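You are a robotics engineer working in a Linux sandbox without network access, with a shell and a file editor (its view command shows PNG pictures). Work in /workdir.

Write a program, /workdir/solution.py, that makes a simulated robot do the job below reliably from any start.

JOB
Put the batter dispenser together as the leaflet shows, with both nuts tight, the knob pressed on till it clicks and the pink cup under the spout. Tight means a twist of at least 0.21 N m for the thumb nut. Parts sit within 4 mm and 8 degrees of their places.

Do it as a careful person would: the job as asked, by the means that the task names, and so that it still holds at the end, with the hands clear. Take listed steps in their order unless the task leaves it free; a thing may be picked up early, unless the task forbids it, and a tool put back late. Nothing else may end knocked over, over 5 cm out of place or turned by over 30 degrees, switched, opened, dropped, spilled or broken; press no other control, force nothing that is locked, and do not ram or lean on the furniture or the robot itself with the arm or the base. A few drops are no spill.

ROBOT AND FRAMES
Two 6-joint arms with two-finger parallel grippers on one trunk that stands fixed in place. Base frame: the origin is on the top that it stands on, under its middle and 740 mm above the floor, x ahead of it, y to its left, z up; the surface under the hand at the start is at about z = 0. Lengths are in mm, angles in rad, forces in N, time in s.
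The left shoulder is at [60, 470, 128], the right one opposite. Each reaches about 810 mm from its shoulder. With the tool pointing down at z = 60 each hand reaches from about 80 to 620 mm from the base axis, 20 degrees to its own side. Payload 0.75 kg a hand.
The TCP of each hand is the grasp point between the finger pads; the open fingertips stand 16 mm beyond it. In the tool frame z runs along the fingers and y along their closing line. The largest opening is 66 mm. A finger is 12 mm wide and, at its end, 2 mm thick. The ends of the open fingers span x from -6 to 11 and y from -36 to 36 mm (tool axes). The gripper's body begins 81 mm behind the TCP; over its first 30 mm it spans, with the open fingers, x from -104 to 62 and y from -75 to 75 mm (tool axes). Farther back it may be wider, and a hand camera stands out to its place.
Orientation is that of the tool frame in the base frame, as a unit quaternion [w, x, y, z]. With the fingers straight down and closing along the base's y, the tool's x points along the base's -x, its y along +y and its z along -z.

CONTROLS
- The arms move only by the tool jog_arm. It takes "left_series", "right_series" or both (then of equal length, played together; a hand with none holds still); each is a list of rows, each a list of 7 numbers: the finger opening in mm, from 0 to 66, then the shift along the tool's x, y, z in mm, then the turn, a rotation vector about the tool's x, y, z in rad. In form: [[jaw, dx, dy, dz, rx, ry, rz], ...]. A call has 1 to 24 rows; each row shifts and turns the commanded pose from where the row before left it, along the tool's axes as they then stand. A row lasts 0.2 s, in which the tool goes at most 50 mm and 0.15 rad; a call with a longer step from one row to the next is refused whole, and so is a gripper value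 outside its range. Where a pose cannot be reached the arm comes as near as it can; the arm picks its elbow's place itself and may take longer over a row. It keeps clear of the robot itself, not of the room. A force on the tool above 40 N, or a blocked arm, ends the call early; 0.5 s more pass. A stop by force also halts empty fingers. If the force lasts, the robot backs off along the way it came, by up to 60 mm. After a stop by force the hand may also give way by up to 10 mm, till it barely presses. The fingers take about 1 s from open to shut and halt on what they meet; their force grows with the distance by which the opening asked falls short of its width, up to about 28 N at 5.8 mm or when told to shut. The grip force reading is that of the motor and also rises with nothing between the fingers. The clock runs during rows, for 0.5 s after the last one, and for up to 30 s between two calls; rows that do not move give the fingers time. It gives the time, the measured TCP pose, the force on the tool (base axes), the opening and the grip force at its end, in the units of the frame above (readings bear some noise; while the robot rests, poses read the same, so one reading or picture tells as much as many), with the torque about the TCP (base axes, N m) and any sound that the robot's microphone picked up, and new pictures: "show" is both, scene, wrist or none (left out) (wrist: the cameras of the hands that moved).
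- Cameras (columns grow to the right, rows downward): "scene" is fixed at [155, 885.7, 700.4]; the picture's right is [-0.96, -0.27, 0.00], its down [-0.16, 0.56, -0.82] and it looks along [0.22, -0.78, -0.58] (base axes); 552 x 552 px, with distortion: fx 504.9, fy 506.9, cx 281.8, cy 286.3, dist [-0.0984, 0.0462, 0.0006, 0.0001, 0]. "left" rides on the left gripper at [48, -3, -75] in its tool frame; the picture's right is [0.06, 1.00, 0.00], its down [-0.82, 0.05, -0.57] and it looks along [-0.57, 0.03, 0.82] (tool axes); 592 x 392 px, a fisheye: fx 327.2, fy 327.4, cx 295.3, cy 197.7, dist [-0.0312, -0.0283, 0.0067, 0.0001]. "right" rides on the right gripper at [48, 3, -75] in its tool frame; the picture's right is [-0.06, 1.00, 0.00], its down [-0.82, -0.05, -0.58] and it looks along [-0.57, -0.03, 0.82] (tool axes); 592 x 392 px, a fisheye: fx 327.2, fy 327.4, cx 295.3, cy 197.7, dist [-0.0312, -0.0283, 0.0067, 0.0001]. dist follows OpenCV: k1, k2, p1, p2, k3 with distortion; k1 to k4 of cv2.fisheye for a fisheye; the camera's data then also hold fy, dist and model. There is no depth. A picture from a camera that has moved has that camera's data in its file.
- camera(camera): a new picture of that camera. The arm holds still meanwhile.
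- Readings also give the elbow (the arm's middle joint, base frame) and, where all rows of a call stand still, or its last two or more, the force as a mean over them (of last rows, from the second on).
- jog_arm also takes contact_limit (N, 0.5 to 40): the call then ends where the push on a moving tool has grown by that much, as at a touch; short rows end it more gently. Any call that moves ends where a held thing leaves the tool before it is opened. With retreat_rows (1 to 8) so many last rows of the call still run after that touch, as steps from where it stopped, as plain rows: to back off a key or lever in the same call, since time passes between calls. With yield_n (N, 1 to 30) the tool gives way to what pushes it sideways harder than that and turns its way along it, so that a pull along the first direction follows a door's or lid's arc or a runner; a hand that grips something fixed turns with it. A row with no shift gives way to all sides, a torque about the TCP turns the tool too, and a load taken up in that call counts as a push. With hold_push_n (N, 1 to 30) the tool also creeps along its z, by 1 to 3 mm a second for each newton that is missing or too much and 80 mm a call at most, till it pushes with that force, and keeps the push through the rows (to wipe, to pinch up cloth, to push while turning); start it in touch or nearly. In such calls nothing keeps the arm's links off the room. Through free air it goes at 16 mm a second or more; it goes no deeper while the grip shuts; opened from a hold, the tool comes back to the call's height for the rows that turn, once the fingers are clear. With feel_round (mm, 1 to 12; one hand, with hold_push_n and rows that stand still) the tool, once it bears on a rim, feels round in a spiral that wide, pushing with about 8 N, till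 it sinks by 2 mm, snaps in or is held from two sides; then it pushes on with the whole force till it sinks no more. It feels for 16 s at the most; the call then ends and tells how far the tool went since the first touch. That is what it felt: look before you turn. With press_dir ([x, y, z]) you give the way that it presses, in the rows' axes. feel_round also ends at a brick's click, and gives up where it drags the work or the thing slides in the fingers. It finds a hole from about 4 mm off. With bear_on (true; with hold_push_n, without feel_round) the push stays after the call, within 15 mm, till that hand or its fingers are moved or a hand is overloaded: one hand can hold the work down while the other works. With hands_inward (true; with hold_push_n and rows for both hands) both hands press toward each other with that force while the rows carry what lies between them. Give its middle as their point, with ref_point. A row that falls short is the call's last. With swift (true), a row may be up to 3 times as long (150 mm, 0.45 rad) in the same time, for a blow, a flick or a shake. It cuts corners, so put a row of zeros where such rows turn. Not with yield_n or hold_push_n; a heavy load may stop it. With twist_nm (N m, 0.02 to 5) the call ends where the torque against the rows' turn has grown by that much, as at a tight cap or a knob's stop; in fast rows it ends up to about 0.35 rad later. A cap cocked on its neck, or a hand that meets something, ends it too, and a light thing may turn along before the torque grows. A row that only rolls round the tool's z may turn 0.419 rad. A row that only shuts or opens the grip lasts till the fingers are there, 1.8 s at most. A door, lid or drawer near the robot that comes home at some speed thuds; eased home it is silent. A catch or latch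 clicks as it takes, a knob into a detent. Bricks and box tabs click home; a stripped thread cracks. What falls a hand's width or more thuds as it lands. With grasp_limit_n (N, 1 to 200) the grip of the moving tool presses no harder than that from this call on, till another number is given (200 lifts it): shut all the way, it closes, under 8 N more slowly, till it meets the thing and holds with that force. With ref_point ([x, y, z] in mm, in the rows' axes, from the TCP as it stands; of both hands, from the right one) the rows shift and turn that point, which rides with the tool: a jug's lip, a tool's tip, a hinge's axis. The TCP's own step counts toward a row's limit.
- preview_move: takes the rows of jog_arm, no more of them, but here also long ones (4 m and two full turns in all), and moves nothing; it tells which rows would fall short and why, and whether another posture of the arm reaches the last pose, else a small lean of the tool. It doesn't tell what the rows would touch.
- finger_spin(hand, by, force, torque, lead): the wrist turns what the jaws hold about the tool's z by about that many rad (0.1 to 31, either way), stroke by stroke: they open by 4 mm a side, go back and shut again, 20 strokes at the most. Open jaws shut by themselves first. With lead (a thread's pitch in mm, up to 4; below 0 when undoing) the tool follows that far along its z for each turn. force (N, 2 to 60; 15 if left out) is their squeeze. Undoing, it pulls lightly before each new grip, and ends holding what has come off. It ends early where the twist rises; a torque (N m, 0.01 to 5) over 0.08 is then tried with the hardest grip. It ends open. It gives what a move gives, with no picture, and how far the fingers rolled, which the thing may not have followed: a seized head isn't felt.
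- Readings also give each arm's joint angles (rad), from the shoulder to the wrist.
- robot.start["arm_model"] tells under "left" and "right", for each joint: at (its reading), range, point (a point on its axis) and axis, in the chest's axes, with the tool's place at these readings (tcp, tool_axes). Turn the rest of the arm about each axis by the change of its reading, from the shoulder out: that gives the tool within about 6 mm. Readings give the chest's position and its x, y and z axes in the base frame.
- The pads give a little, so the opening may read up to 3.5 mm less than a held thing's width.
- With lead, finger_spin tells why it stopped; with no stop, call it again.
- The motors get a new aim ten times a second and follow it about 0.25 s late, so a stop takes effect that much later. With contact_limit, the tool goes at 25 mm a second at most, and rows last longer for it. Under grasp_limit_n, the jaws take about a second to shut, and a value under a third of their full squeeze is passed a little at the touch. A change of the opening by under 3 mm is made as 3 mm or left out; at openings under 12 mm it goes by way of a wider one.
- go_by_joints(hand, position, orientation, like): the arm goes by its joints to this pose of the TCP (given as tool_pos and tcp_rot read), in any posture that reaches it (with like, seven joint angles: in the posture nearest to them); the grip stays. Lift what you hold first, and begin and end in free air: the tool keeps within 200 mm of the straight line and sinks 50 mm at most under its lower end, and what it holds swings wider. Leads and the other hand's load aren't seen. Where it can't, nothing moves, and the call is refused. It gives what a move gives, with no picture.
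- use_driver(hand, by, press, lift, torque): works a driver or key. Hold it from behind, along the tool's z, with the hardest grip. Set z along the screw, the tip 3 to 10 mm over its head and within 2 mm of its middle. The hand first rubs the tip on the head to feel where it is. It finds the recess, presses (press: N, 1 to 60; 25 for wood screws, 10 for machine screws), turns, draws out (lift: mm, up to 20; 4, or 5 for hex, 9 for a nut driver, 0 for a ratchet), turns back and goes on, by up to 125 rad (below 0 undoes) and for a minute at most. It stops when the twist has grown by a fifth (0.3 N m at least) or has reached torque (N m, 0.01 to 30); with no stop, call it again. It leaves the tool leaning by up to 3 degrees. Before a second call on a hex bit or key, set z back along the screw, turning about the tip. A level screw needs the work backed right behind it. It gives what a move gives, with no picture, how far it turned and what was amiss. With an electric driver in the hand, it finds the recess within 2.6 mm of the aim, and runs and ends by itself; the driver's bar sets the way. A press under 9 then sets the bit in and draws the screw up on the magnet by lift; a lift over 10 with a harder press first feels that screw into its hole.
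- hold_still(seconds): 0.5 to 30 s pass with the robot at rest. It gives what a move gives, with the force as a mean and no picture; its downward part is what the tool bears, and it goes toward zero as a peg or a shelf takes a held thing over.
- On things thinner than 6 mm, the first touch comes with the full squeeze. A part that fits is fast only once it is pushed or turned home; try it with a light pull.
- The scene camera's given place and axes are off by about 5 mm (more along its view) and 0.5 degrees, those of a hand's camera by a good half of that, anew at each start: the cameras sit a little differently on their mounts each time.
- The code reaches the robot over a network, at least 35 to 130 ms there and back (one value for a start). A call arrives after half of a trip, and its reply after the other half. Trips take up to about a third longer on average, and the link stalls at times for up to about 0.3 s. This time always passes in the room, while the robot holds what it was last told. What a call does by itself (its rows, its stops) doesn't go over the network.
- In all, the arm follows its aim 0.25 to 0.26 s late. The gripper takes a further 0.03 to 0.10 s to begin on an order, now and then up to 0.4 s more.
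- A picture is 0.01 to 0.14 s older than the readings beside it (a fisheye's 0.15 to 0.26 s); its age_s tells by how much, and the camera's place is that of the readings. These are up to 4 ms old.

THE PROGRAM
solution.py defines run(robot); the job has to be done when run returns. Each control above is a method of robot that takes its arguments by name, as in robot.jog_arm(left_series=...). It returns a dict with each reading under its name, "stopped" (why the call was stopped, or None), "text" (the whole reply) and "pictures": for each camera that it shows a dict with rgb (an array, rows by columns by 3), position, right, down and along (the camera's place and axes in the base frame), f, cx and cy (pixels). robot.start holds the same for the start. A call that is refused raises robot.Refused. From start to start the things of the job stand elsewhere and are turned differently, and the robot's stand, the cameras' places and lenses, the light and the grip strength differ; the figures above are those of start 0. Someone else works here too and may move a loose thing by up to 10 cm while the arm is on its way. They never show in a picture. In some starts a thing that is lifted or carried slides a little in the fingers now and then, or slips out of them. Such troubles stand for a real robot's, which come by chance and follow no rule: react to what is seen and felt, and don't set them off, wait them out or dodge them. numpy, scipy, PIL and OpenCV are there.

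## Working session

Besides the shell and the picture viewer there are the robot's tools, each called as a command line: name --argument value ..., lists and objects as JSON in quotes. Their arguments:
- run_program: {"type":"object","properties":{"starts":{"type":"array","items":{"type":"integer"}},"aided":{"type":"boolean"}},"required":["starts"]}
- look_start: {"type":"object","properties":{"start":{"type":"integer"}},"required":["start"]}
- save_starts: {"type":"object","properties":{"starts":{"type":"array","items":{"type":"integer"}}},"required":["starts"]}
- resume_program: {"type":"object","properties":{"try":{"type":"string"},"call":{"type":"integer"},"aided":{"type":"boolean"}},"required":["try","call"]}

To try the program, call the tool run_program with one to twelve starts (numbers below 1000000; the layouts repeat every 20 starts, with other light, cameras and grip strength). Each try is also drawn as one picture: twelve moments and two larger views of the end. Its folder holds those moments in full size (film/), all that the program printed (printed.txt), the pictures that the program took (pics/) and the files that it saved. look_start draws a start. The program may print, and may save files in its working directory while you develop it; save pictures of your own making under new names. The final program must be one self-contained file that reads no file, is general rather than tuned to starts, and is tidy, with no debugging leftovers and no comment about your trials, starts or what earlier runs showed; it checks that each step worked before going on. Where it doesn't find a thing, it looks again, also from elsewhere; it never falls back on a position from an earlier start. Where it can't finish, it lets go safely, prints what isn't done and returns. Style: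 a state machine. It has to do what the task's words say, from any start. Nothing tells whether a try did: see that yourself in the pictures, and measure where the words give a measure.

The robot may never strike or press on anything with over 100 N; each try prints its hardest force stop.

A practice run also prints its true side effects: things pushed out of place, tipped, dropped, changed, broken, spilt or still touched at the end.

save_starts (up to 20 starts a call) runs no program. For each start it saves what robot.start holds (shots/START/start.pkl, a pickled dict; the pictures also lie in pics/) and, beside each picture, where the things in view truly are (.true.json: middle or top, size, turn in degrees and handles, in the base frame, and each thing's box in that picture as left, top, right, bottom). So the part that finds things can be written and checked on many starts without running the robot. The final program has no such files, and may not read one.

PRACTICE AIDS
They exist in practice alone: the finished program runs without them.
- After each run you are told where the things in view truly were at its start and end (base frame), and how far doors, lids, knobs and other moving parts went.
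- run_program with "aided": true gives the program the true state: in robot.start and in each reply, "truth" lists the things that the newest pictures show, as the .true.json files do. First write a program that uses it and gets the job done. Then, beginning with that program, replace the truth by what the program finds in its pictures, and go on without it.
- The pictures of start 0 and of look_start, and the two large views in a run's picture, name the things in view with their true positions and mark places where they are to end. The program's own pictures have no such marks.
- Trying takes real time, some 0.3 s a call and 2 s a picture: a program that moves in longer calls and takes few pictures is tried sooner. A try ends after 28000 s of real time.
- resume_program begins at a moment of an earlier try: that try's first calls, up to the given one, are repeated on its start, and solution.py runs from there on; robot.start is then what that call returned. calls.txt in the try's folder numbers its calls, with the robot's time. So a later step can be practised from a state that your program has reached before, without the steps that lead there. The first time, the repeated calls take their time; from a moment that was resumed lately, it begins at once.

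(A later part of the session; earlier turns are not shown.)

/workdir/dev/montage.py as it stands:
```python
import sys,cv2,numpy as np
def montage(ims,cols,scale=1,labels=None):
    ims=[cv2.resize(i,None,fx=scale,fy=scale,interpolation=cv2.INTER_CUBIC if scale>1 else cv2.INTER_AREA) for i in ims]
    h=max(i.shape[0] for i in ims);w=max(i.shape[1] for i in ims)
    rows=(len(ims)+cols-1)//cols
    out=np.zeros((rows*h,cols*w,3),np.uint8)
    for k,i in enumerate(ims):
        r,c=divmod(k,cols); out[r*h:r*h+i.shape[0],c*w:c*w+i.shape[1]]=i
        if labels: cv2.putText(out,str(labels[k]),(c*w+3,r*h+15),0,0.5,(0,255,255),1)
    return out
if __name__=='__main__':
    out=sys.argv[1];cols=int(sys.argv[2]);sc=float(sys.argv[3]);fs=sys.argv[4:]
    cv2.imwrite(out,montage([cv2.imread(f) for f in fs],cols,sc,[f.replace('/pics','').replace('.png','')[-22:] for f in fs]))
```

View /workdir/view/a.png

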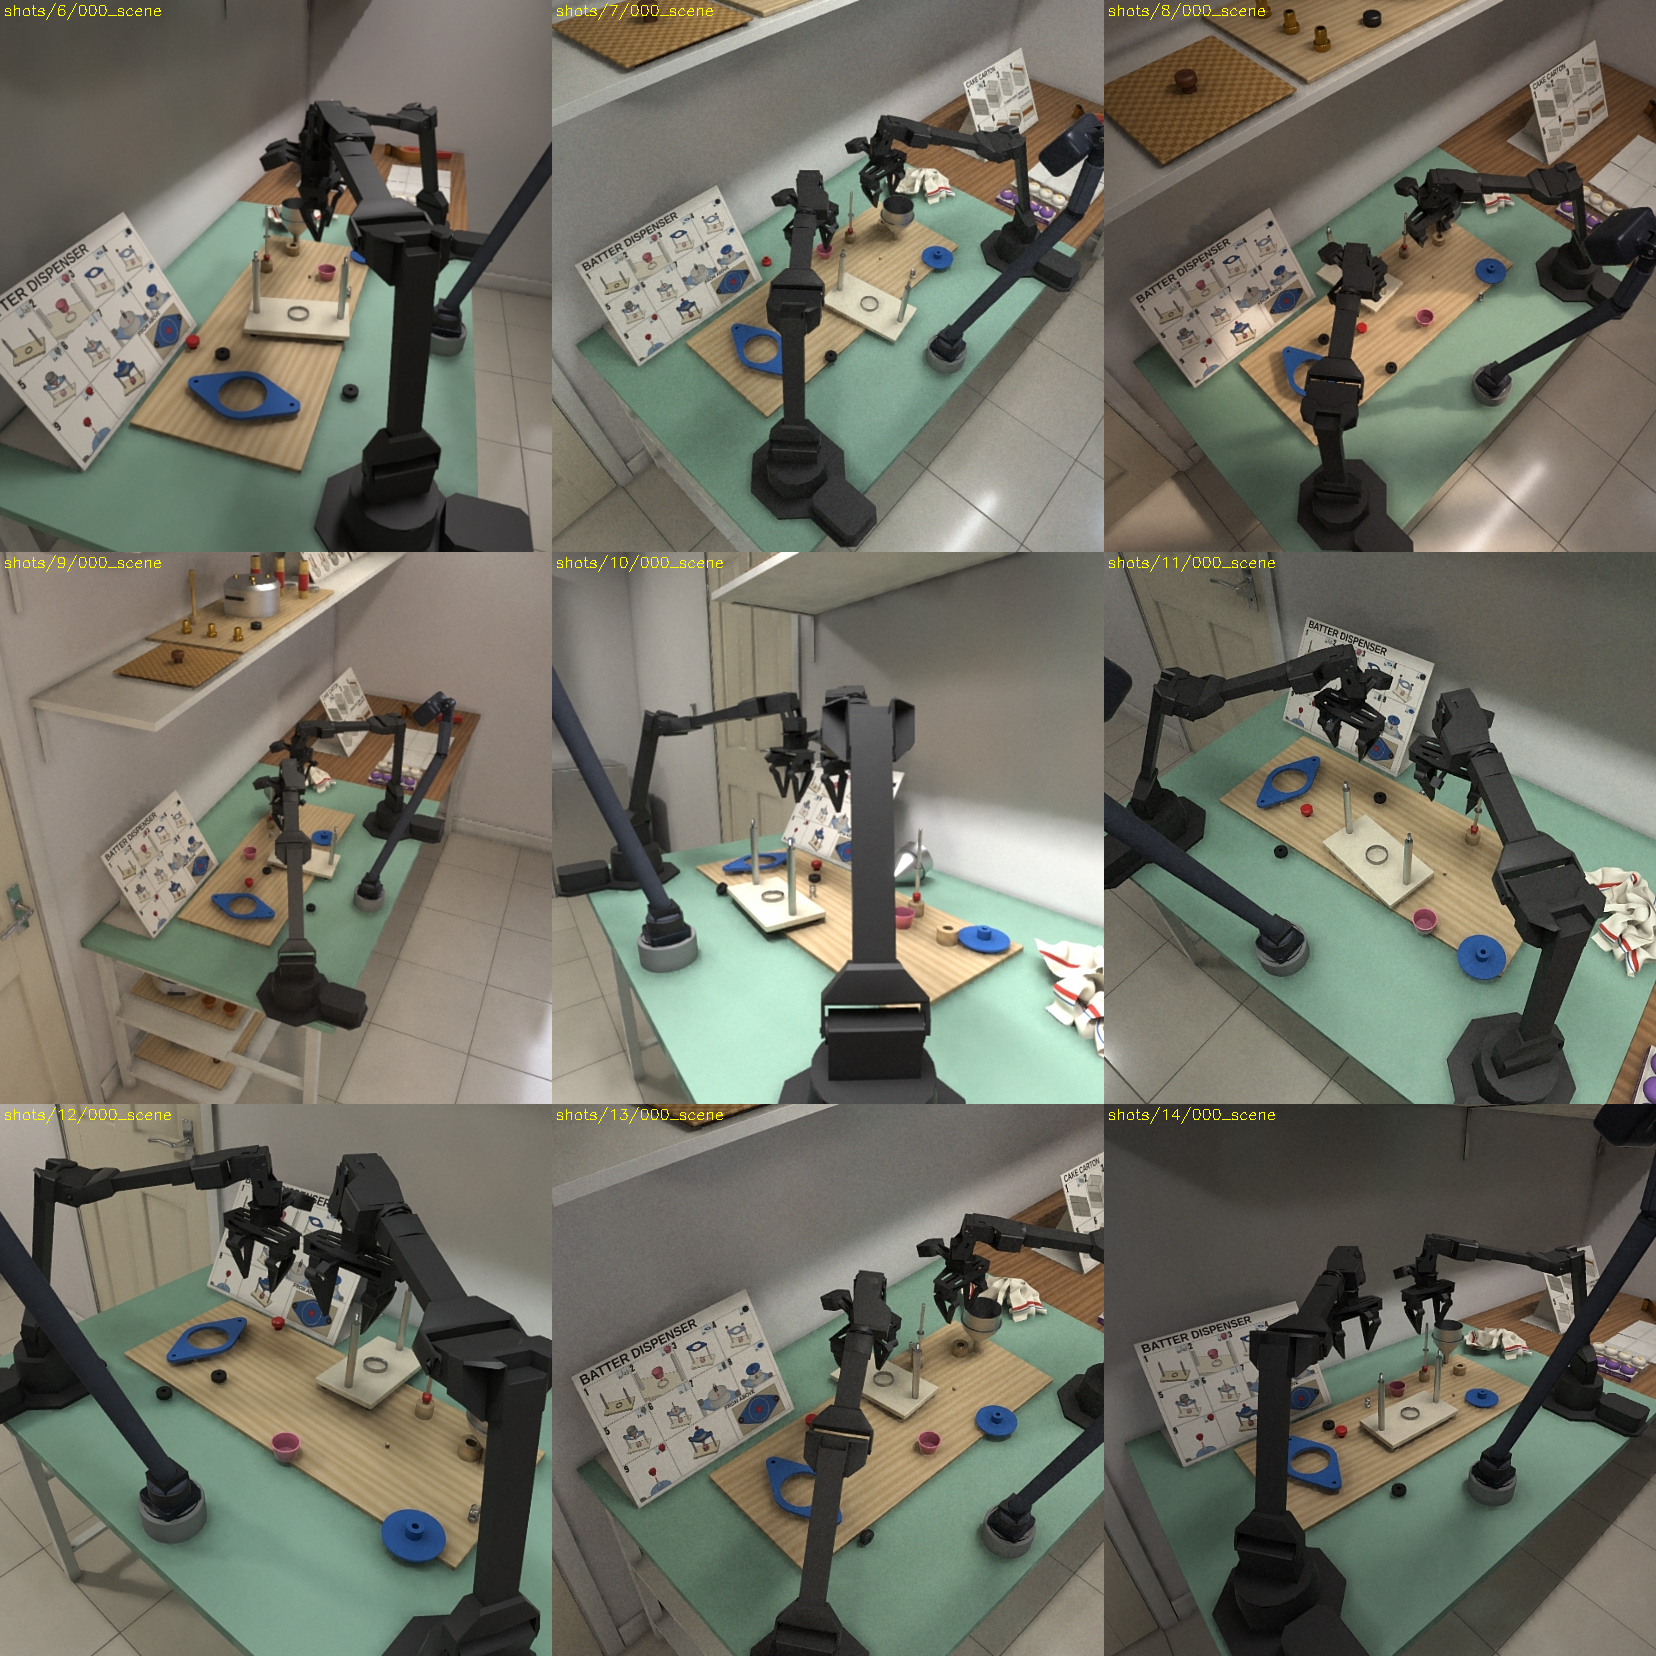

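View /workdir/view/b.png

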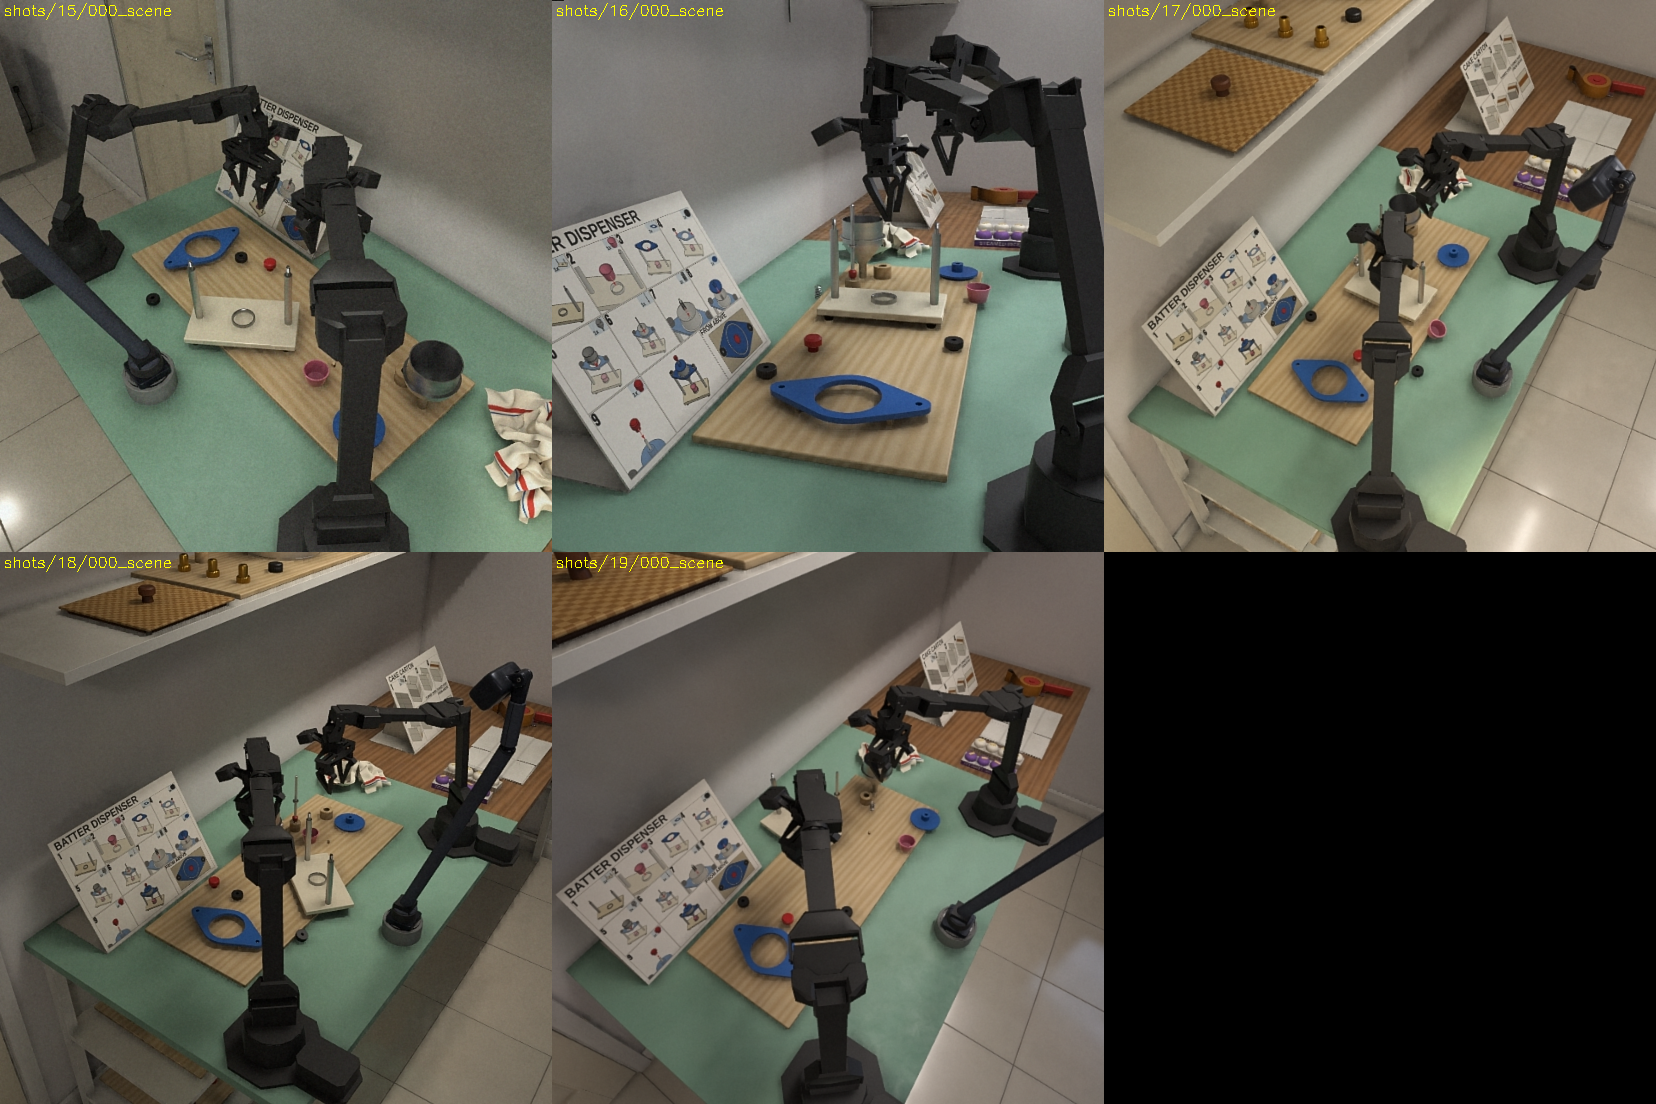

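```bash
cd /workdir
cat > dev/lib0.py <<'E'
import numpy as np, cv2, json, pickle, os, sys, time
from scipy.spatial.transform import Rotation as Rot
np.set_printoptions(precision=1, suppress=True, linewidth=200)
def q2R(q): return Rot.from_quat([q[1],q[2],q[3],q[0]]).as_matrix()
def R2q(R):
    q=Rot.from_matrix(R).as_quat(); return [float(q[3]),float(q[0]),float(q[1]),float(q[2])]
def rv(v): return Rot.from_rotvec(v).as_matrix()
def lg(R): return Rot.from_matrix(R).as_rotvec()
DOWN=np.diag([-1.,1,-1])
def down(yaw=0,pitch=0):
    return rv([0,0,np.radians(yaw)])@rv([0,-np.radians(pitch),0])@DOWN
class Arm:
    def __init__(s,robot,h):
        s.r=robot;s.h=h;s.upd(robot.start);s.cp=s.p.copy();s.cR=s.R.copy();s.jaw=s.open
    def upd(s,r):
        s.last=r;s.p=np.array(r[s.h+'_tool_pos'],float);s.R=q2R(r[s.h+'_tcp_rot']);s.open=r[s.h+'_opening']
        s.F=np.array(r[s.h+'_wrist_force']);s.q=np.array(r[s.h+'_joint angles'])
    def rows(s,p,R,jaw,step=40,rs=0.13):
        n=int(max(1,np.ceil(np.linalg.norm(p-s.cp)/step),np.ceil(np.linalg.norm(lg(s.cR.T@R))/rs)))
        w=lg(s.cR.T@R)/n;d=(p-s.cp)/n;out=[];Rk=s.cR
        for k in range(n):
            out.append([float(jaw)]+list(map(float,Rk.T@d))+list(map(float,w)));Rk=Rk@rv(w)
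        return out
    def go(s,p,R=None,jaw=None,step=40,still=0,tag='',**kw):
        p=np.array(p,float);R=s.cR if R is None else R;jaw=s.jaw if jaw is None else jaw
        rows=s.rows(p,R,jaw,step)+[[float(jaw),0,0,0,0,0,0]]*still
        while rows:
            r=s.r.jog_arm(**{s.h+'_series':rows[:24]},**kw);rows=rows[24:];s.upd(r)
            if r['stopped']: print('STOP',r['stopped']);break
        s.cp,s.cR,s.jaw=p,R,jaw
        print('%s %s t=%.1f cmd'%(s.h,tag,r['time_s']),p,'err',s.p-p,'rot err',np.degrees(lg(s.R@R.T)),'F',s.F,'open',s.open)
        return r
    def snap(s,name):
        r=s.r.camera(camera=s.h);pic=r['pictures'][s.h]
        pickle.dump(r,open(name+'.pkl','wb'));return r
E
cat dev/lib0.py > solution.py; cat >> solution.py <<'E'
def run(robot):
    print(os.getcwd(), os.path.exists('/workdir/dev/lib0.py'), os.cpu_count())
    print([m for m in dir(robot) if not m.startswith('_')])
    L=Arm(robot,'left')
    r=L.go([338,106,245.6],still=2);print(r['text'])
    r=L.go([338,106,245.6],still=2)
    L.go([380,330,260],down(0,25))
    r=L.snap('a0');print(r['text']);print(r.keys())
    k=1
    for y in (460,340,220):
        for x,z in ((560,200),(520,120)):
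            L.go([x,y,z],down(0,25),still=2);L.snap('a%d'%k);k+=1
        L.go([500,y,220],down(0,25))
E
```

```text
(no output)
```

run_program --starts '[0]' --aided true

```text
start 0: the program ran to its end; ended at 19 s after 19 calls; force stops 0; side effects: none; picture: runs/002_start0/film.png
truly, at the start (base frame, mm): dispenser stand middle [322.0, 4.0, 103.0], turned 93.0 degrees; small pink cup middle [471.0, -59.0, 27.0], turned 132.0 degrees; funnel yoke middle [351.0, 313.0, 28.0], turned 0.0 degrees; batter funnel middle [162.0, -200.0, 40.0], turned -90.0 degrees; valve rod middle [466.0, -157.0, 105.0], turned -90.0 degrees; valve spring middle [431.0, -118.0, 26.0], turned 123.0 degrees; funnel lid middle [264.0, -330.0, 27.0], turned -40.0 degrees; thumb nut middle [196.0, 155.0, 14.0], turned 111.0 degrees; thumb nut middle [440.0, 85.0, 21.0], turned 120.0 degrees; valve knob middle [424.0, 220.0, 25.0], turned -105.0 degrees; dispenser board middle [366.0, 28.0, 20.0], turned -90.0 degrees; dispenser leaflet middle [646.0, 340.0, 133.0], turned -89.0 degrees
truly, at the end (base frame, mm): dispenser stand middle [322.0, 4.0, 103.0], turned 93.0 degrees; small pink cup middle [471.0, -59.0, 27.0], turned 132.0 degrees; funnel yoke middle [351.0, 313.0, 28.0], turned 0.0 degrees; batter funnel middle [162.0, -200.0, 40.0], turned -90.0 degrees; valve rod middle [466.0, -157.0, 105.0], turned -90.0 degrees; valve spring middle [431.0, -118.0, 26.0], turned 123.0 degrees; funnel lid middle [264.0, -330.0, 27.0], turned -40.0 degrees; thumb nut middle [196.0, 155.0, 14.0], turned 111.0 degrees; thumb nut middle [440.0, 85.0, 21.0], turned 120.0 degrees; valve knob middle [424.0, 220.0, 25.0], turned -105.0 degrees; dispenser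 leaflet middle [646.0, 340.0, 133.0], turned -89.0 degrees; dispenser board middle [366.0, 28.0, 20.0], turned -90.0 degrees
/workdir/runs/002_start0 True 2
['Refused', 'start']
left  t=1.2 cmd [338.  106.  245.6] err [0.5 0.1 0.1] rot err [0. 0. 0.] F [-1.3  1.5 -0.5] open 66.0
time_s: 1.2
left_tool_pos: [338.5, 106.1, 245.7]
left_tcp_rot: [-0.003, 0.001, 1.0, 0.005]
left_wrist_force: [-1.3, 1.5, -0.5]
left_mean force: [-1.1, 1.64, -1.55]
left_ft_torque: [-0.08, -0.06, 0.0]
left_opening: 66.0
left_grip_force: 0.0
left_joint angles: [0.918, 0.382, 0.0, 0.983, 0.0, 1.789, 0.916]
left_elbow: [161.9, 337.0, 383.9]
right_tool_pos: [328.9, -132.7, 246.7]
right_tcp_rot: [-0.002, -0.001, 1.0, -0.006]
right_wrist_force: [-1.0, -0.1, 0.3]
right_mean force: [-0.09, -0.63, -0.73]
right_ft_torque: [0.07, 0.0, 0.0]
right_opening: 66.0
right_grip_force: 0.1
right_joint angles: [0.901, 0.269, 0.0, 1.152, -0.003, 1.733, 0.897]
right_elbow: [145.1, -363.0, 401.1]
left joints allow a turn about the tool's z of: [3.84, -2.094]
chest position: [-0.1, 0.1, 127.7]
chest axes: [[1.0, 0.0, 0.0], [0.0, 1.0, 0.0], [0.0, 0.0, 1.0]]
left  t=2.4 cmd [338.  106.  245.6] err [0.5 0.1 0.1] rot err [0. 0. 0.] F [-0.2  0.3 -0.4] open 66.0
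left  t=4.1 cmd [380. 330. 260.] err [ 0.3 -3.6 -1.6] rot err [-0.2  1.  -0. ] F [ 3.  -2.7  1.2] open 66.0
taken
dict_keys(['stopped', 'text', 'taken', 'truth', 'pictures'])
left  t=6.4 cmd [560. 460. 200.] err [-2.7 -1.1 -1.2] rot err [-0.8  0.7  0.1] F [-5.3 -0.3 -1.8] open 66.0
left  t=8.0 cmd [520. 460. 120.] err [  0.4   0.  -11.8] rot err [-0.9  1.7  0.2] F [ 5.6 -0.1  0.1] open 66.0
left  t=9.3 cmd [500. 460. 220.] err [  0.5  -0.7 -15.9] rot err [-0.9  1.8  0. ] F [ 0.6  0.3 -2.7] open 66.0
left  t=11.0 cmd [560. 340. 200.] err [-2.2  0.9 -1.1] rot err [-0.7  0.2 -0. ] F [-5.2  2.8 -2. ] open 66.0
left  t=12.7 cmd [520. 340. 120.] err [  0.1  -0.7 -11.2] rot err [-0.1  1.7  0.1] F [ 5.9 -1.9 -0.3] open 66.0
left  t=14.0 cmd [500. 340. 220.] err [  0.8   2.  -16.1] rot err [-0.   1.7  0.2] F [ 1.5  0.6 -2.2] open 66.0
left  t=15.8 cmd [560. 220. 200.] err [-0.4  1.6  0.2] rot err [-0.5  0.2  0. ] F [-6.   4.5 -2.9] open 66.0
left  t=17.4 cmd [520. 220. 120.] err [ -0.9  -1.3 -14.8] rot err [0.6 1.6 0.1] F [ 6.  -4.2  1.2] open 66.0
left  t=18.7 cmd [500. 220. 220.] err [  0.8   1.4 -17.1] rot err [0.8 1.6 0.3] F [ 0.4  0.9 -2.4] open 66.0
```

```bash
cd /workdir; ls runs/002_start0 runs/002_start0/pics | head -60; cat runs/002_start0/calls.txt | cut -c1-200 | head; python3 dev/montage.py view/a.png 3 1 runs/002_start0/pics/*left.png; python3 -c "
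import pickle
r=pickle.load(open('runs/002_start0/a1.pkl','rb'));print(r['taken']);print(r['truth']); print({k:v for k,v in r['pictures']['left'].items() if k!='rgb'})"
```

```text
runs/002_start0:
a0.pkl
a1.pkl
a2.pkl
a3.pkl
a4.pkl
a5.pkl
a6.pkl
calls.txt
film
film.png
pics
printed.txt
solution.py

runs/002_start0/pics:
000_left.json
000_left.png
000_right.json
000_right.png
000_scene.json
000_scene.png
004_left.json
004_left.png
007_left.json
007_left.png
009_left.json
009_left.png
012_left.json
012_left.png
015_left.json
015_left.png
018_left.json
018_left.png
020_left.json
020_left.png
1 1.2 s jog_arm
2 2.4 s jog_arm
3 4.1 s jog_arm
4 4.2 s camera
5 6.4 s jog_arm
6 6.4 s camera
7 8.0 s jog_arm
8 8.1 s camera
9 9.3 s jog_arm
10 11.0 s jog_arm

[{'name': 'dispenser stand', 'centre': [322.0, 4.0, 103.0], 'size': [230.0, 130.0, 181.0], 'yaw': 93.0, 'tilt': 0, 'foot_top_z': [12.0, 193.0]}, {'name': 'small pink cup', 'centre': [471.0, -59.0, 27.0], 'size': [48.0, 48.0, 30.0], 'yaw': 132.0, 'tilt': 0, 'foot_top_z': [12.0, 42.0]}, {'name': 'funnel yoke', 'centre': [351.0, 313.0, 28.0], 'size': [222.0, 120.0, 8.0], 'yaw': 0.0, 'tilt': 0, 'foot_top_z': [24.0, 32.0]}, {'name': 'batter funnel', 'centre': [162.0, -200.0, 40.0], 'size': [100.0, 100.0, 135.0], 'yaw': -90.0, 'tilt': 73, 'foot_top_z': [-31.0, 111.0]}, {'name': 'valve rod', 'centre': [466.0, -157.0, 105.0], 'size': [18.0, 18.0, 186.0], 'yaw': -90.0, 'tilt': 0, 'foot_top_z': [12.0, 198.0]}, {'name': 'valve spring', 'centre': [431.0, -118.0, 26.0], 'size': [15.0, 16.0, 28.0], 'yaw': 123.0, 'tilt': 0, 'foot_top_z': [12.0, 40.0]}, {'name': 'funnel lid', 'centre': [264.0, -330.0, 27.0], 'size': [93.0, 93.0, 30.0], 'yaw': -40.0, 'tilt': 0, 'foot_top_z': [12.0, 42.0]}, {'name': 'thumb nut', 'centre': [196.0, 155.0, 14.0], 'size':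 [31.0, 31.0, 17.0], 'yaw': 111.0, 'tilt': 48, 'foot_top_z': [-8.0, 35.0]}, {'name': 'thumb nut', 'centre': [440.0, 85.0, 21.0], 'size': [31.0, 31.0, 17.0], 'yaw': 120.0, 'tilt': 0, 'foot_top_z': [12.0, 29.0]}, {'name': 'valve knob', 'centre': [424.0, 220.0, 25.0], 'size': [30.0, 30.0, 25.0], 'yaw': -105.0, 'tilt': 0, 'foot_top_z': [12.0, 37.0]}, {'name': 'dispenser leaflet', 'centre': [646.0, 340.0, 133.0], 'size': [420.0, 193.0, 265.0], 'yaw': -89.0, 'tilt': 0, 'foot_top_z': [0.0, 265.0]}, {'name': 'dispenser board', 'centre': [366.0, 28.0, 20.0], 'size': [800.0, 320.0, 40.0], 'yaw': -90.0, 'tilt': 0, 'foot_top_z': [0.0, 40.0]}]
{'position': array([482.9, 456.7, 247.9]), 'right': array([-0.0554,  0.9977, -0.0397]), 'down': array([0.5076, 0.0624, 0.8593]), 'along': array([ 0.8598,  0.0275, -0.5099]), 'f': 327.2, 'cx': 295.3, 'cy': 197.7, 'fy': 327.4, 'dist': array([-0.0312, -0.0283,  0.0067,  0.0001]), 'model': 'fisheye', 'age_s': 0.255}
```

View /workdir/view/a.png

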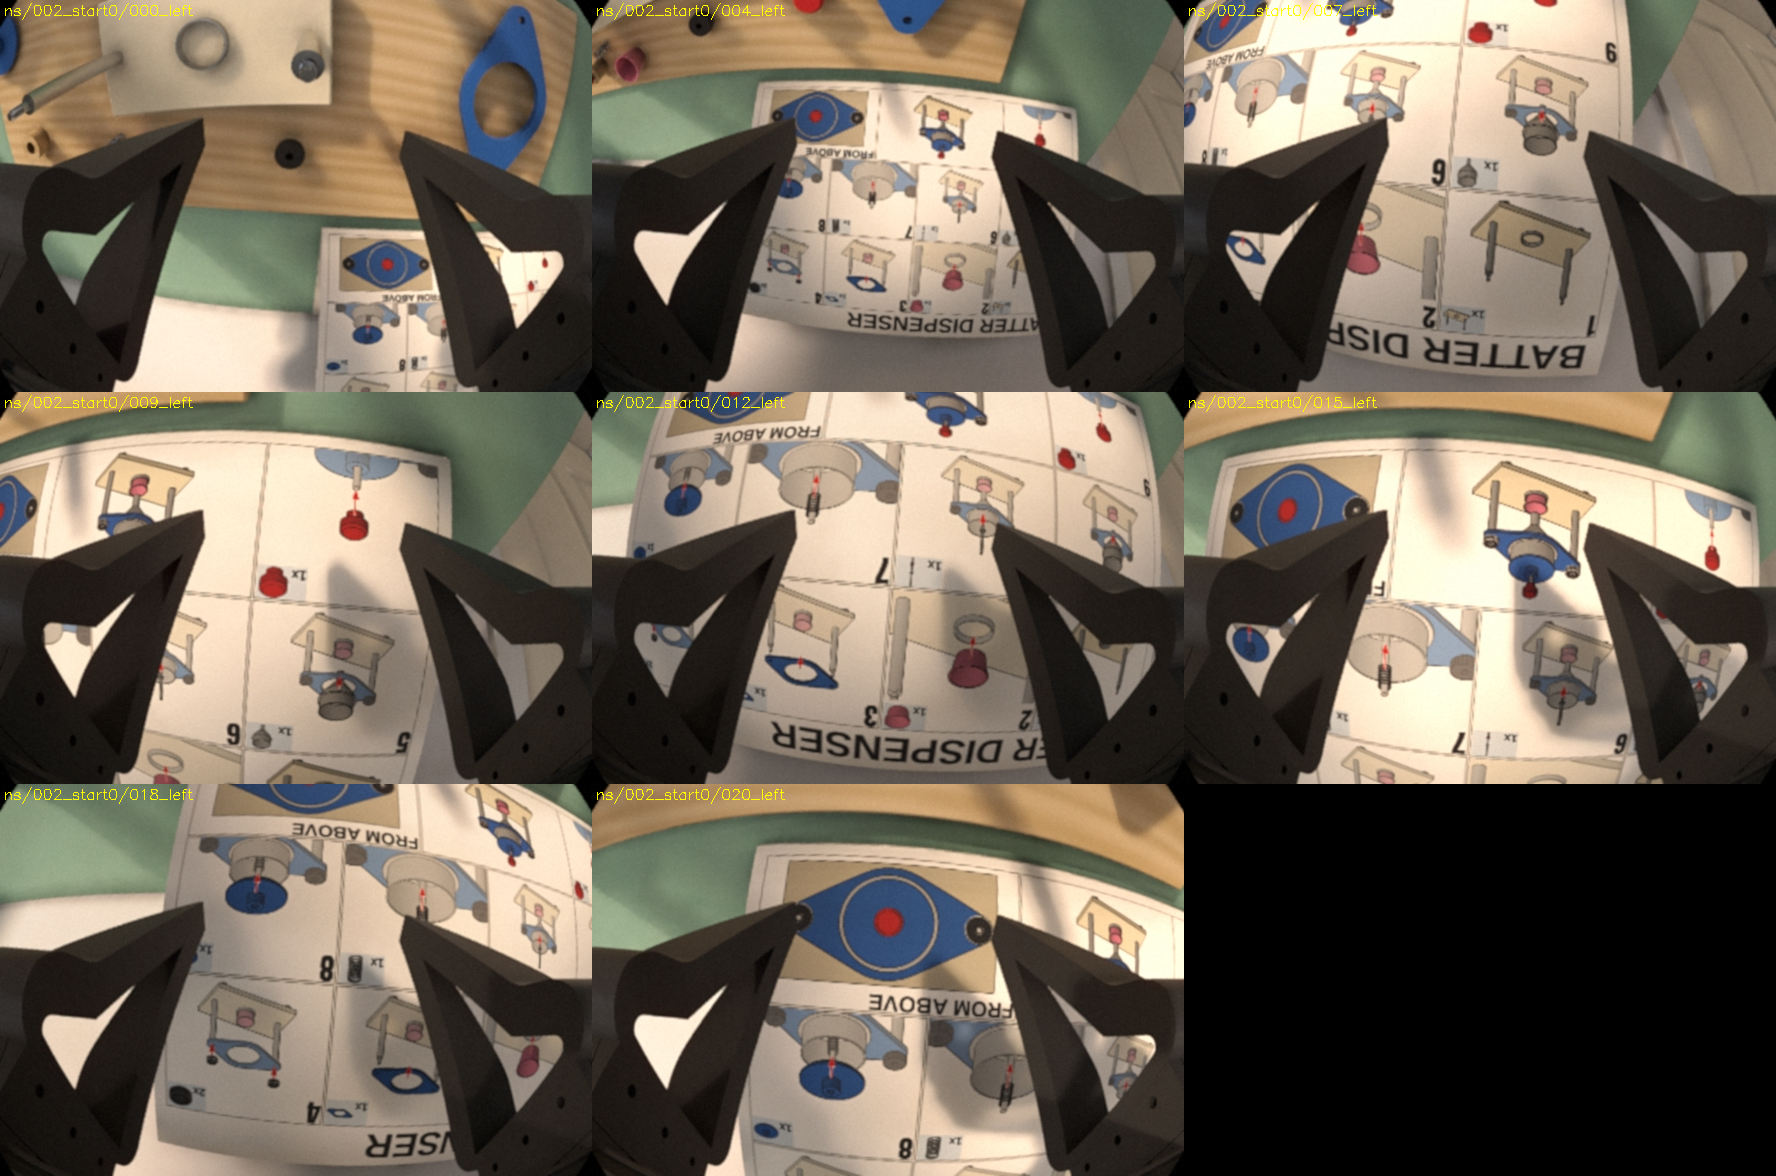

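```bash
cd /workdir; python3 - <<'E'
import cv2,sys
sys.path.insert(0,'dev')
from montage import montage
def c(n,x,y,w=150,h=150):
    im=cv2.imread(f'runs/002_start0/pics/{n}_left.png');return cv2.rotate(im[y:y+h,x:x+w],cv2.ROTATE_180)
ims=[c('007',270,190),c('012',300,190),c('009',270,205),c('015',310,205),c('015',135,195),c('018',185,40),c('009',275,40),c('015',275,65)]
cv2.imwrite('view/a.png',montage(ims,4,2.8))
E
```

```text
(no output)
```

View /workdir/view/a.png

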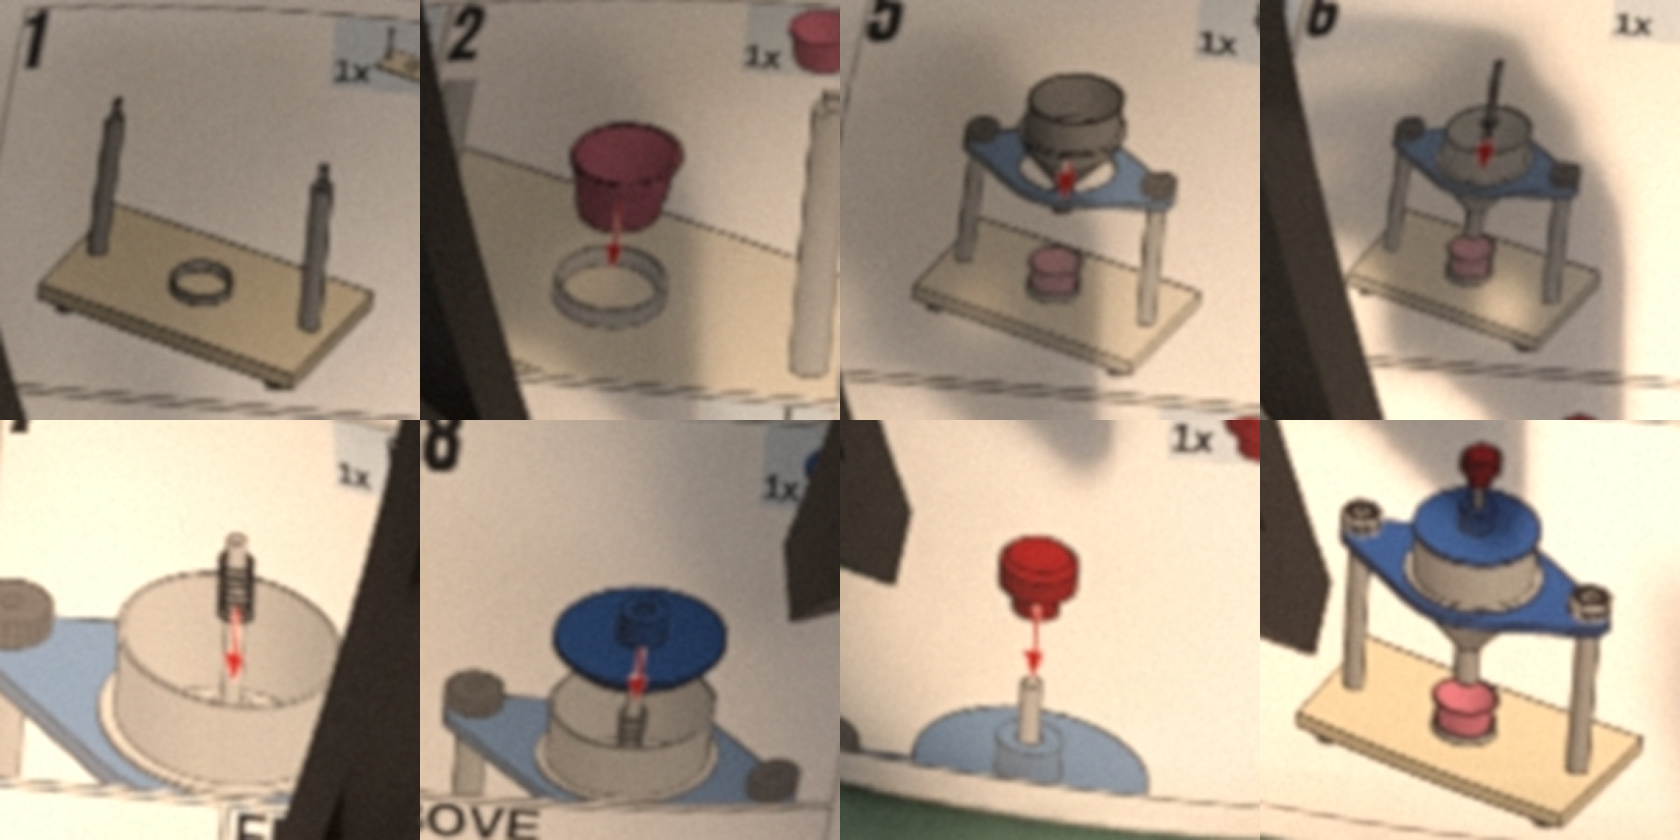

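```bash
cd /workdir
cat > dev/kin.py <<'E'
import numpy as np
from scipy.spatial.transform import Rotation as Rot
def rv(v):
    v=np.asarray(v,float);a=np.linalg.norm(v)
    if a<1e-12: return np.eye(3)
    k=v/a;K=np.array([[0,-k[2],k[1]],[k[2],0,-k[0]],[-k[1],k[0],0]])
    return np.eye(3)+np.sin(a)*K+(1-np.cos(a))*K@K
def lg(R): return Rot.from_matrix(R).as_rotvec()
J6=[0,1,3,4,5,6]
class Kin:
    def __init__(s,start,h):
        m=start['arm_model'][h];c=np.array([0,0,127.7])
        s.at=np.array(m['at'])[J6];s.rng=np.array(m['range'])[J6];s.pt=np.array(m['point'])[J6]+c
        s.ax=np.array(m['axis'])[J6];s.ax/=np.linalg.norm(s.ax,axis=1)[:,None]
        s.p0=np.array(m['tcp'])+c;s.R0=Rot.from_matrix(np.array(m['tool_axes']).T).as_matrix()
    def fk(s,q,jac=False):
        R=np.eye(3);t=np.zeros(3);A=[];P=[]
        for i in range(6):
            A.append(R@s.ax[i]);P.append(R@s.pt[i]+t)
            Ri=rv(s.ax[i]*(q[i]-s.at[i]));t=t+R@(s.pt[i]-Ri@s.pt[i]);R=R@Ri
        p=R@s.p0+t;R=R@s.R0
        if not jac: return p,R
        A=np.array(A);P=np.array(P)
        return p,R,np.vstack([np.cross(A,p-P).T,A.T]),P
    def ik(s,p,R,q):
        q=np.array(q,float)
        for _ in range(60):
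            a,B,J,_=s.fk(q,True);e=np.r_[p-a,200*lg(R@B.T)];J=J*np.array([1,1,1,200,200,200])[:,None]
            if np.linalg.norm(e)<1e-3:break
            d=np.linalg.solve(J.T@J+4*np.eye(6),J.T@e);d*=min(1,0.4/abs(d).max());q=np.clip(q+d,s.rng[:,0],s.rng[:,1])
        return q,np.linalg.norm(e)
E
cat >> dev/lib0.py <<'E'
sys.path.insert(0,'/workdir/dev')
from kin import Kin,J6
def look_pose(P,az,el,d):
    R=down(az,55-el)
    cam=np.array(P,float)-d*(R@np.array([-0.57,0,0.82]))
    return cam-R@np.array([48,0,-75.]),R
E
python3 - <<'E'
import sys,pickle
sys.path.insert(0,'dev')
from lib0 import *
np.set_printoptions(precision=3)
for st in (0,5,16):
  s=pickle.load(open(f'shots/{st}/start.pkl','rb'))
  for h in('left','right'):
    K=Kin(s,h);q=np.array(s[h+'_joint angles'])[J6];p,R=K.fk(q);print(p,s[h+'_tool_pos'],np.degrees(lg(R@q2R(s[h+'_tcp_rot']).T)))
    p,R,J,P=K.fk(np.zeros(6),True)
    if st==0:print(p,R,P,J[3:].T,sep='\n')
E
```

```text
[338.498 105.912 245.45 ] [338.4, 106.2, 245.6] [-0.006  0.041  0.051]
[119.441 469.928 927.556]
[[ 1.     0.001 -0.001]
 [-0.001  1.    -0.   ]
 [ 0.001  0.     1.   ]]
[[ 60.    470.     79.7  ]
 [ 60.    470.    127.7  ]
 [119.581 469.99  427.778]
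 [119.609 470.003 627.773]
 [119.566 470.039 727.741]
 [119.59  469.962 832.55 ]]
[[ 0.  0. -1.]
 [-0.  1.  0.]
 [-0.  1. -0.]
 [ 0.  0. -1.]
 [-0.  1.  0.]
 [-0.  0. -1.]]
[ 328.795 -132.641  246.177] [328.8, -132.4, 246.7] [-0.053 -0.041 -0.065]
[ 119.467 -469.911  927.472]
[[ 1.    -0.001 -0.001]
 [ 0.001  1.     0.   ]
 [ 0.001 -0.     1.   ]]
[[  60.    -470.      79.7  ]
 [  60.    -470.     127.7  ]
 [ 119.52  -469.99   427.726]
 [ 119.459 -470.013  627.706]
 [ 119.539 -469.963  727.759]
 [ 119.567 -469.914  832.466]]
[[ 0.  0.  1.]
 [ 0.  1.  0.]
 [ 0.  1. -0.]
 [-0.  0.  1.]
 [ 0.  1. -0.]
 [-0.  0.  1.]]
[348.099  68.944 243.337] [348.1, 68.6, 243.5] [ 0.122  0.075 -0.068]
[ 350.185 -228.067  245.591] [350.3, -228.2, 245.9] [-0.024  0.084 -0.042]
[338.145 106.197 245.52 ] [338.4, 106.2, 245.4] [-0.03   0.112  0.047]
[273.17  -97.629 290.478] [273.0, -97.7, 290.4] [ 0.065 -0.103 -0.157]
```

```bash
cd /workdir; cat > dev/kin.py <<'E'
import numpy as np
from scipy.spatial.transform import Rotation as Rot
def rv(v):
    v=np.asarray(v,float);a=np.linalg.norm(v)
    if a<1e-12: return np.eye(3)
    k=v/a;K=np.array([[0,-k[2],k[1]],[k[2],0,-k[0]],[-k[1],k[0],0]])
    return np.eye(3)+np.sin(a)*K+(1-np.cos(a))*K@K
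def lg(R): return Rot.from_matrix(R).as_rotvec()
def Rz(a): return rv([0,0,a])
def Ry(a): return rv([0,a,0])
J6=[0,1,3,4,5,6]
RNG=np.array([[-3.05433,3.05433],[-1.81514,1.22173],[0.03491,3.10669],[-3.05433,3.05433],[-1.8326,2.19911],[-3.05433,3.05433]])
class Kin:
    def __init__(s,h):
        s.s=-1 if h=='left' else 1;s.sh=np.array([60,-470.*s.s,127.7])
    def fk(s,q,jac=False):
        R=np.eye(3);p=s.sh.copy();A=[];P=[]
        ax=[(0,0,s.s),(0,1,0),(0,1,0),(0,0,s.s),(0,1,0),(0,0,s.s)];ln=[(0,0,0),(59.55,0,300),(0,0,200),(0,0,100),(0,0,0),(0,0,199.8)]
        for i in range(6):
            a=np.array(ax[i],float);A.append(R@a);P.append(p);R=R@rv(a*q[i]);p=p+R@np.array(ln[i])
        if not jac: return p,R
        A=np.array(A);P=np.array(P)
        return p,R,np.vstack([np.cross(A,p-P).T,A.T]),P
    def ik(s,p,R,like=None):
        w=np.asarray(p)-199.8*R[:,2]-s.sh;az=np.arctan2(w[1],w[0]);r=np.hypot(w[0],w[1]);d=np.hypot(r,w[2])
        a=np.hypot(59.55,300);b=300;off=np.arctan2(59.55,300)
        c=(d*d-a*a-b*b)/(2*a*b)
        if abs(c)>1: return None
        e=np.arccos(c);q2=np.arctan2(r,w[2])-np.arctan2(b*np.sin(e),a+b*np.cos(e))-off;q3=e+off
        M=(Rz(az)@Ry(q2+q3)).T@R
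        q5=np.arccos(np.clip(M[2,2],-1,1));q4=np.arctan2(M[1,2],M[0,2]);q6=np.arctan2(M[2,1],-M[2,0])
        wr=lambda x:(x+np.pi)%(2*np.pi)-np.pi
        c=[np.array([s.s*az,q2,q3,s.s*q4,q5,s.s*q6]),np.array([s.s*az,q2,q3,wr(s.s*q4+np.pi),-q5,wr(s.s*q6+np.pi)])]
        if like is None: return c[0]
        return min(c,key=lambda q:np.abs(q-like).sum())
E
cat > solution.py <<'E'
import sys;sys.path.insert(0,'/workdir/dev')
from lib0 import *
def run(robot):
    L=Arm(robot,'left');R=Arm(robot,'right');log=[]
    def view(A,name,P,az,el,d,up=300):
        p,Rm=look_pose(P,az,el,d);q=Kin(A.h).ik(p,Rm)
        print(name,p,None if q is None else np.degrees(q))
        if q is None or abs(q[4])<0.15: return
        if up:
            A.go([A.cp[0],A.cp[1],max(up,A.cp[2])]);A.go([p[0],p[1],max(up,p[2])],Rm)
        A.go(p,Rm,still=1);A.snap(name)
    L.go([200,400,300])
    view(R,'rod_a',[416,-207,60],30,30,170)
    view(R,'rod_b',[416,-207,130],30,20,170,0)
    view(R,'rod_c',[416,-207,170],30,35,150,0)
    view(R,'fun_a',[450,-338,90],10,20,220)
    view(R,'fun_b',[450,-338,130],10,45,190,0)
    view(R,'fun_c',[450,-338,130],10,80,200,0)
    view(R,'lid_a',[229,-250,27],60,35,150)
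    view(R,'lid_b',[229,-250,27],60,70,150,0)
    view(R,'cup_a',[408,-90,27],70,45,125)
    view(R,'post_a',[281,-117,170],50,20,135)
    view(R,'post_b',[281,-117,180],50,55,125,0)
    R.go([R.cp[0],R.cp[1],300]);R.go([200,-400,300],down(30))
    view(L,'yoke_a',[301,263,28],-60,55,220)
    view(L,'yoke_b',[301,263,28],-60,30,160,0)
    view(L,'knob_a',[349,146,25],-45,30,130)
    view(L,'nut_a',[396,153,21],-70,35,125)
    view(L,'nut_b',[396,153,21],-70,70,125,0)
    view(L,'spr_a',[411,16,26],-70,35,125)
    view(L,'stand_a',[281,-22,100],-50,35,330)
E
```

```text
(no output)
```

run_program --starts '[14]' --aided true

```text
start 14: the program ran to its end; ended at 70 s after 59 calls; force stops 1, the hardest at 60 N; side effects: none; picture: runs/003_start14/film.png
truly, at the start (base frame, mm): dispenser stand middle [281.0, -22.0, 103.0], turned -90.0 degrees; small pink cup middle [408.0, -90.0, 27.0], turned -168.0 degrees; funnel yoke middle [301.0, 263.0, 28.0], turned 0.0 degrees; batter funnel middle [450.0, -338.0, 80.0], turned -39.0 degrees; valve rod middle [416.0, -207.0, 105.0], turned -90.0 degrees; valve spring middle [411.0, 16.0, 26.0], turned 103.0 degrees; funnel lid middle [229.0, -250.0, 27.0], turned 28.0 degrees; thumb nut middle [119.0, 159.0, 9.0], turned 144.0 degrees; thumb nut middle [396.0, 153.0, 21.0], turned 5.0 degrees; valve knob middle [349.0, 146.0, 25.0], turned -170.0 degrees; dispenser board middle [316.0, -22.0, 20.0], turned -90.0 degrees; dispenser leaflet middle [594.0, 285.0, 133.0], turned -89.0 degrees
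truly, at the end (base frame, mm): dispenser stand middle [281.0, -22.0, 103.0], turned -90.0 degrees; small pink cup middle [408.0, -90.0, 27.0], turned -168.0 degrees; funnel yoke middle [301.0, 263.0, 28.0], turned 0.0 degrees; batter funnel middle [450.0, -338.0, 80.0], turned -39.0 degrees; valve rod middle [416.0, -207.0, 105.0], turned -90.0 degrees; valve spring middle [411.0, 16.0, 26.0], turned 103.0 degrees; funnel lid middle [229.0, -249.0, 27.0], turned 29.0 degrees; thumb nut middle [119.0, 159.0, 9.0], turned 144.0 degrees; thumb nut middle [396.0, 153.0, 21.0], turned 5.0 degrees; valve knob middle [349.0, 146.0, 25.0], turned -170.0 degrees; dispenser board middle [316.0, -22.0, 20.0], turned -90.0 degrees; steamer cloth middle [423.0, -585.0, 27.0], its own corners [[345.0, -532.0, 3.0], [312.0, -637.0, 2.0], [456.0, -656.0, 0.0], [450.0, -447.0, 47.0]], 25% lying open; purple puto pack middle [96.0, -735.0, 23.0], turned 3.0 degrees
.7 -4.9 -3.9] open 66.0
right  t=39.9 cmd [ 200. -400.  300.] err [  0.4   0.9 -31.8] rot err [ 1.9 -1.6  0.4] F [2.2 1.1 2.3] open 66.0
yoke_a [262.3 330.  133.4] [ 34.7 -18.3 127.3  -0.   70.9 -25.3]
left  t=40.6 cmd [200. 400. 300.] err [ 0.5  0.7 -1. ] rot err [-0.6  0.2  0.2] F [ 0.8 -0.3 -0.5] open 66.0
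left  t=43.0 cmd [262.3 330.  300. ] err [-1.7  3.4 -2. ] rot err [-0.4  0.4  0.7] F [-3.2  1.6 -2.2] open 66.0
left  t=44.7 cmd [262.3 330.  133.4] err [ 0.8 -0.4  2.4] rot err [-0.9 -0.3  0.4] F [ 0.1 -1.2  1.6] open 66.0
yoke_b [269.5 317.5  60.7] [ 25.4 -20.4 149.2  26.2  33.  -54.4]
left  t=46.3 cmd [269.5 317.5  60.7] err [ 0.9 -2.5  0.7] rot err [-0.3  0.2 -0.2] F [ 1.2 -0.1  1.1] open 66.0
knob_a [322.8 172.2  42.6] [ 49.5   5.3 125.8  -4.7  24.    8.4]
left  t=48.1 cmd [269.5 317.5 300. ] err [-1.4  0.6 -3. ] rot err [-0.4  0.1 -0.1] F [-2.3  0.6 -2. ] open 66.0
left  t=49.4 cmd [322.8 172.2 300. ] err [-0.5  4.3 -1.2] rot err [-0.2  0.6 -0. ] F [-2.2  2.5 -2.4] open 66.0
left  t=51.6 cmd [322.8 172.2  42.6] err [ 2.1 -2.3  3.9] rot err [-0.8  0.1  0.1] F [0.7 0.  3.4] open 66.0
nut_a [385.3 182.4  38.9] [ 36.5  14.5 111.5  17.7  38.4 -45.9]
left  t=53.6 cmd [322.8 172.2 300. ] err [  2.7  -1.1 -11.4] rot err [0.4 1.1 0.1] F [-0.8  0.6 -2.3] open 66.0
left  t=54.9 cmd [385.3 182.4 300. ] err [-0.   1.7 -2.4] rot err [-0.1  0.5  0.5] F [-4.3  2.6 -3.2] open 66.0
left  t=57.0 cmd [385.3 182.4  38.9] err [ 2.6 -1.3  2.2] rot err [-0.6  0.2  0.5] F [0.5 0.4 3.2] open 66.0
nut_b [390.8 167.4  53.6] [ 45.2  32.7  77.   -6.3  84.  -23.4]
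left  t=58.8 cmd [390.8 167.4  53.6] err [ 0.   0.4 -1.1] rot err [-0.4  0.3  0.1] F [-5.   5.   0.2] open 66.0
spr_a [400.3  45.4  43.9] [ 48.7  31.1  82.9   9.7  47.6 -26.7]
left  t=60.9 cmd [390.8 167.4 300. ] err [  0.9  -0.6 -37.6] rot err [-0.4  0.4  0.2] F [-6.5  6.2 -5.3] open 66.0
left  t=62.5 cmd [400.3  45.4 300. ] err [  5.6  -1.8 -54.3] rot err [1.6 1.4 0.3] F [ 6.6 -7.1  2.8] open 66.0
left  t=64.7 cmd [400.3  45.4  43.9] err [  7.   -5.4 -13.6] rot err [-2.  -1.4  0.5] F [-3.1  3.6 18.2] open 65.5
stand_a [153.4 130.1 235.9] [ 80.2 -12.7 104.6 -10.5  71.   32.2]
left  t=66.7 cmd [400.3  45.4 300. ] err [ -0.2   0.5 -36.9] rot err [-0.2  0.2  0.1] F [-4.6  5.9 -3.3] open 66.0
left  t=68.8 cmd [153.4 130.1 300. ] err [  2.7  -3.2 -42.3] rot err [ 0.3  0.  -0. ] F [ 2.2 -4.4  1.5] open 66.0
left  t=70.0 cmd [153.4 130.1 235.9] err [  1.6  -0.4 -36.3] rot err [ 0.2 -0.  -0.1] F [ 1.  -1.2  2. ] open 66.0
```

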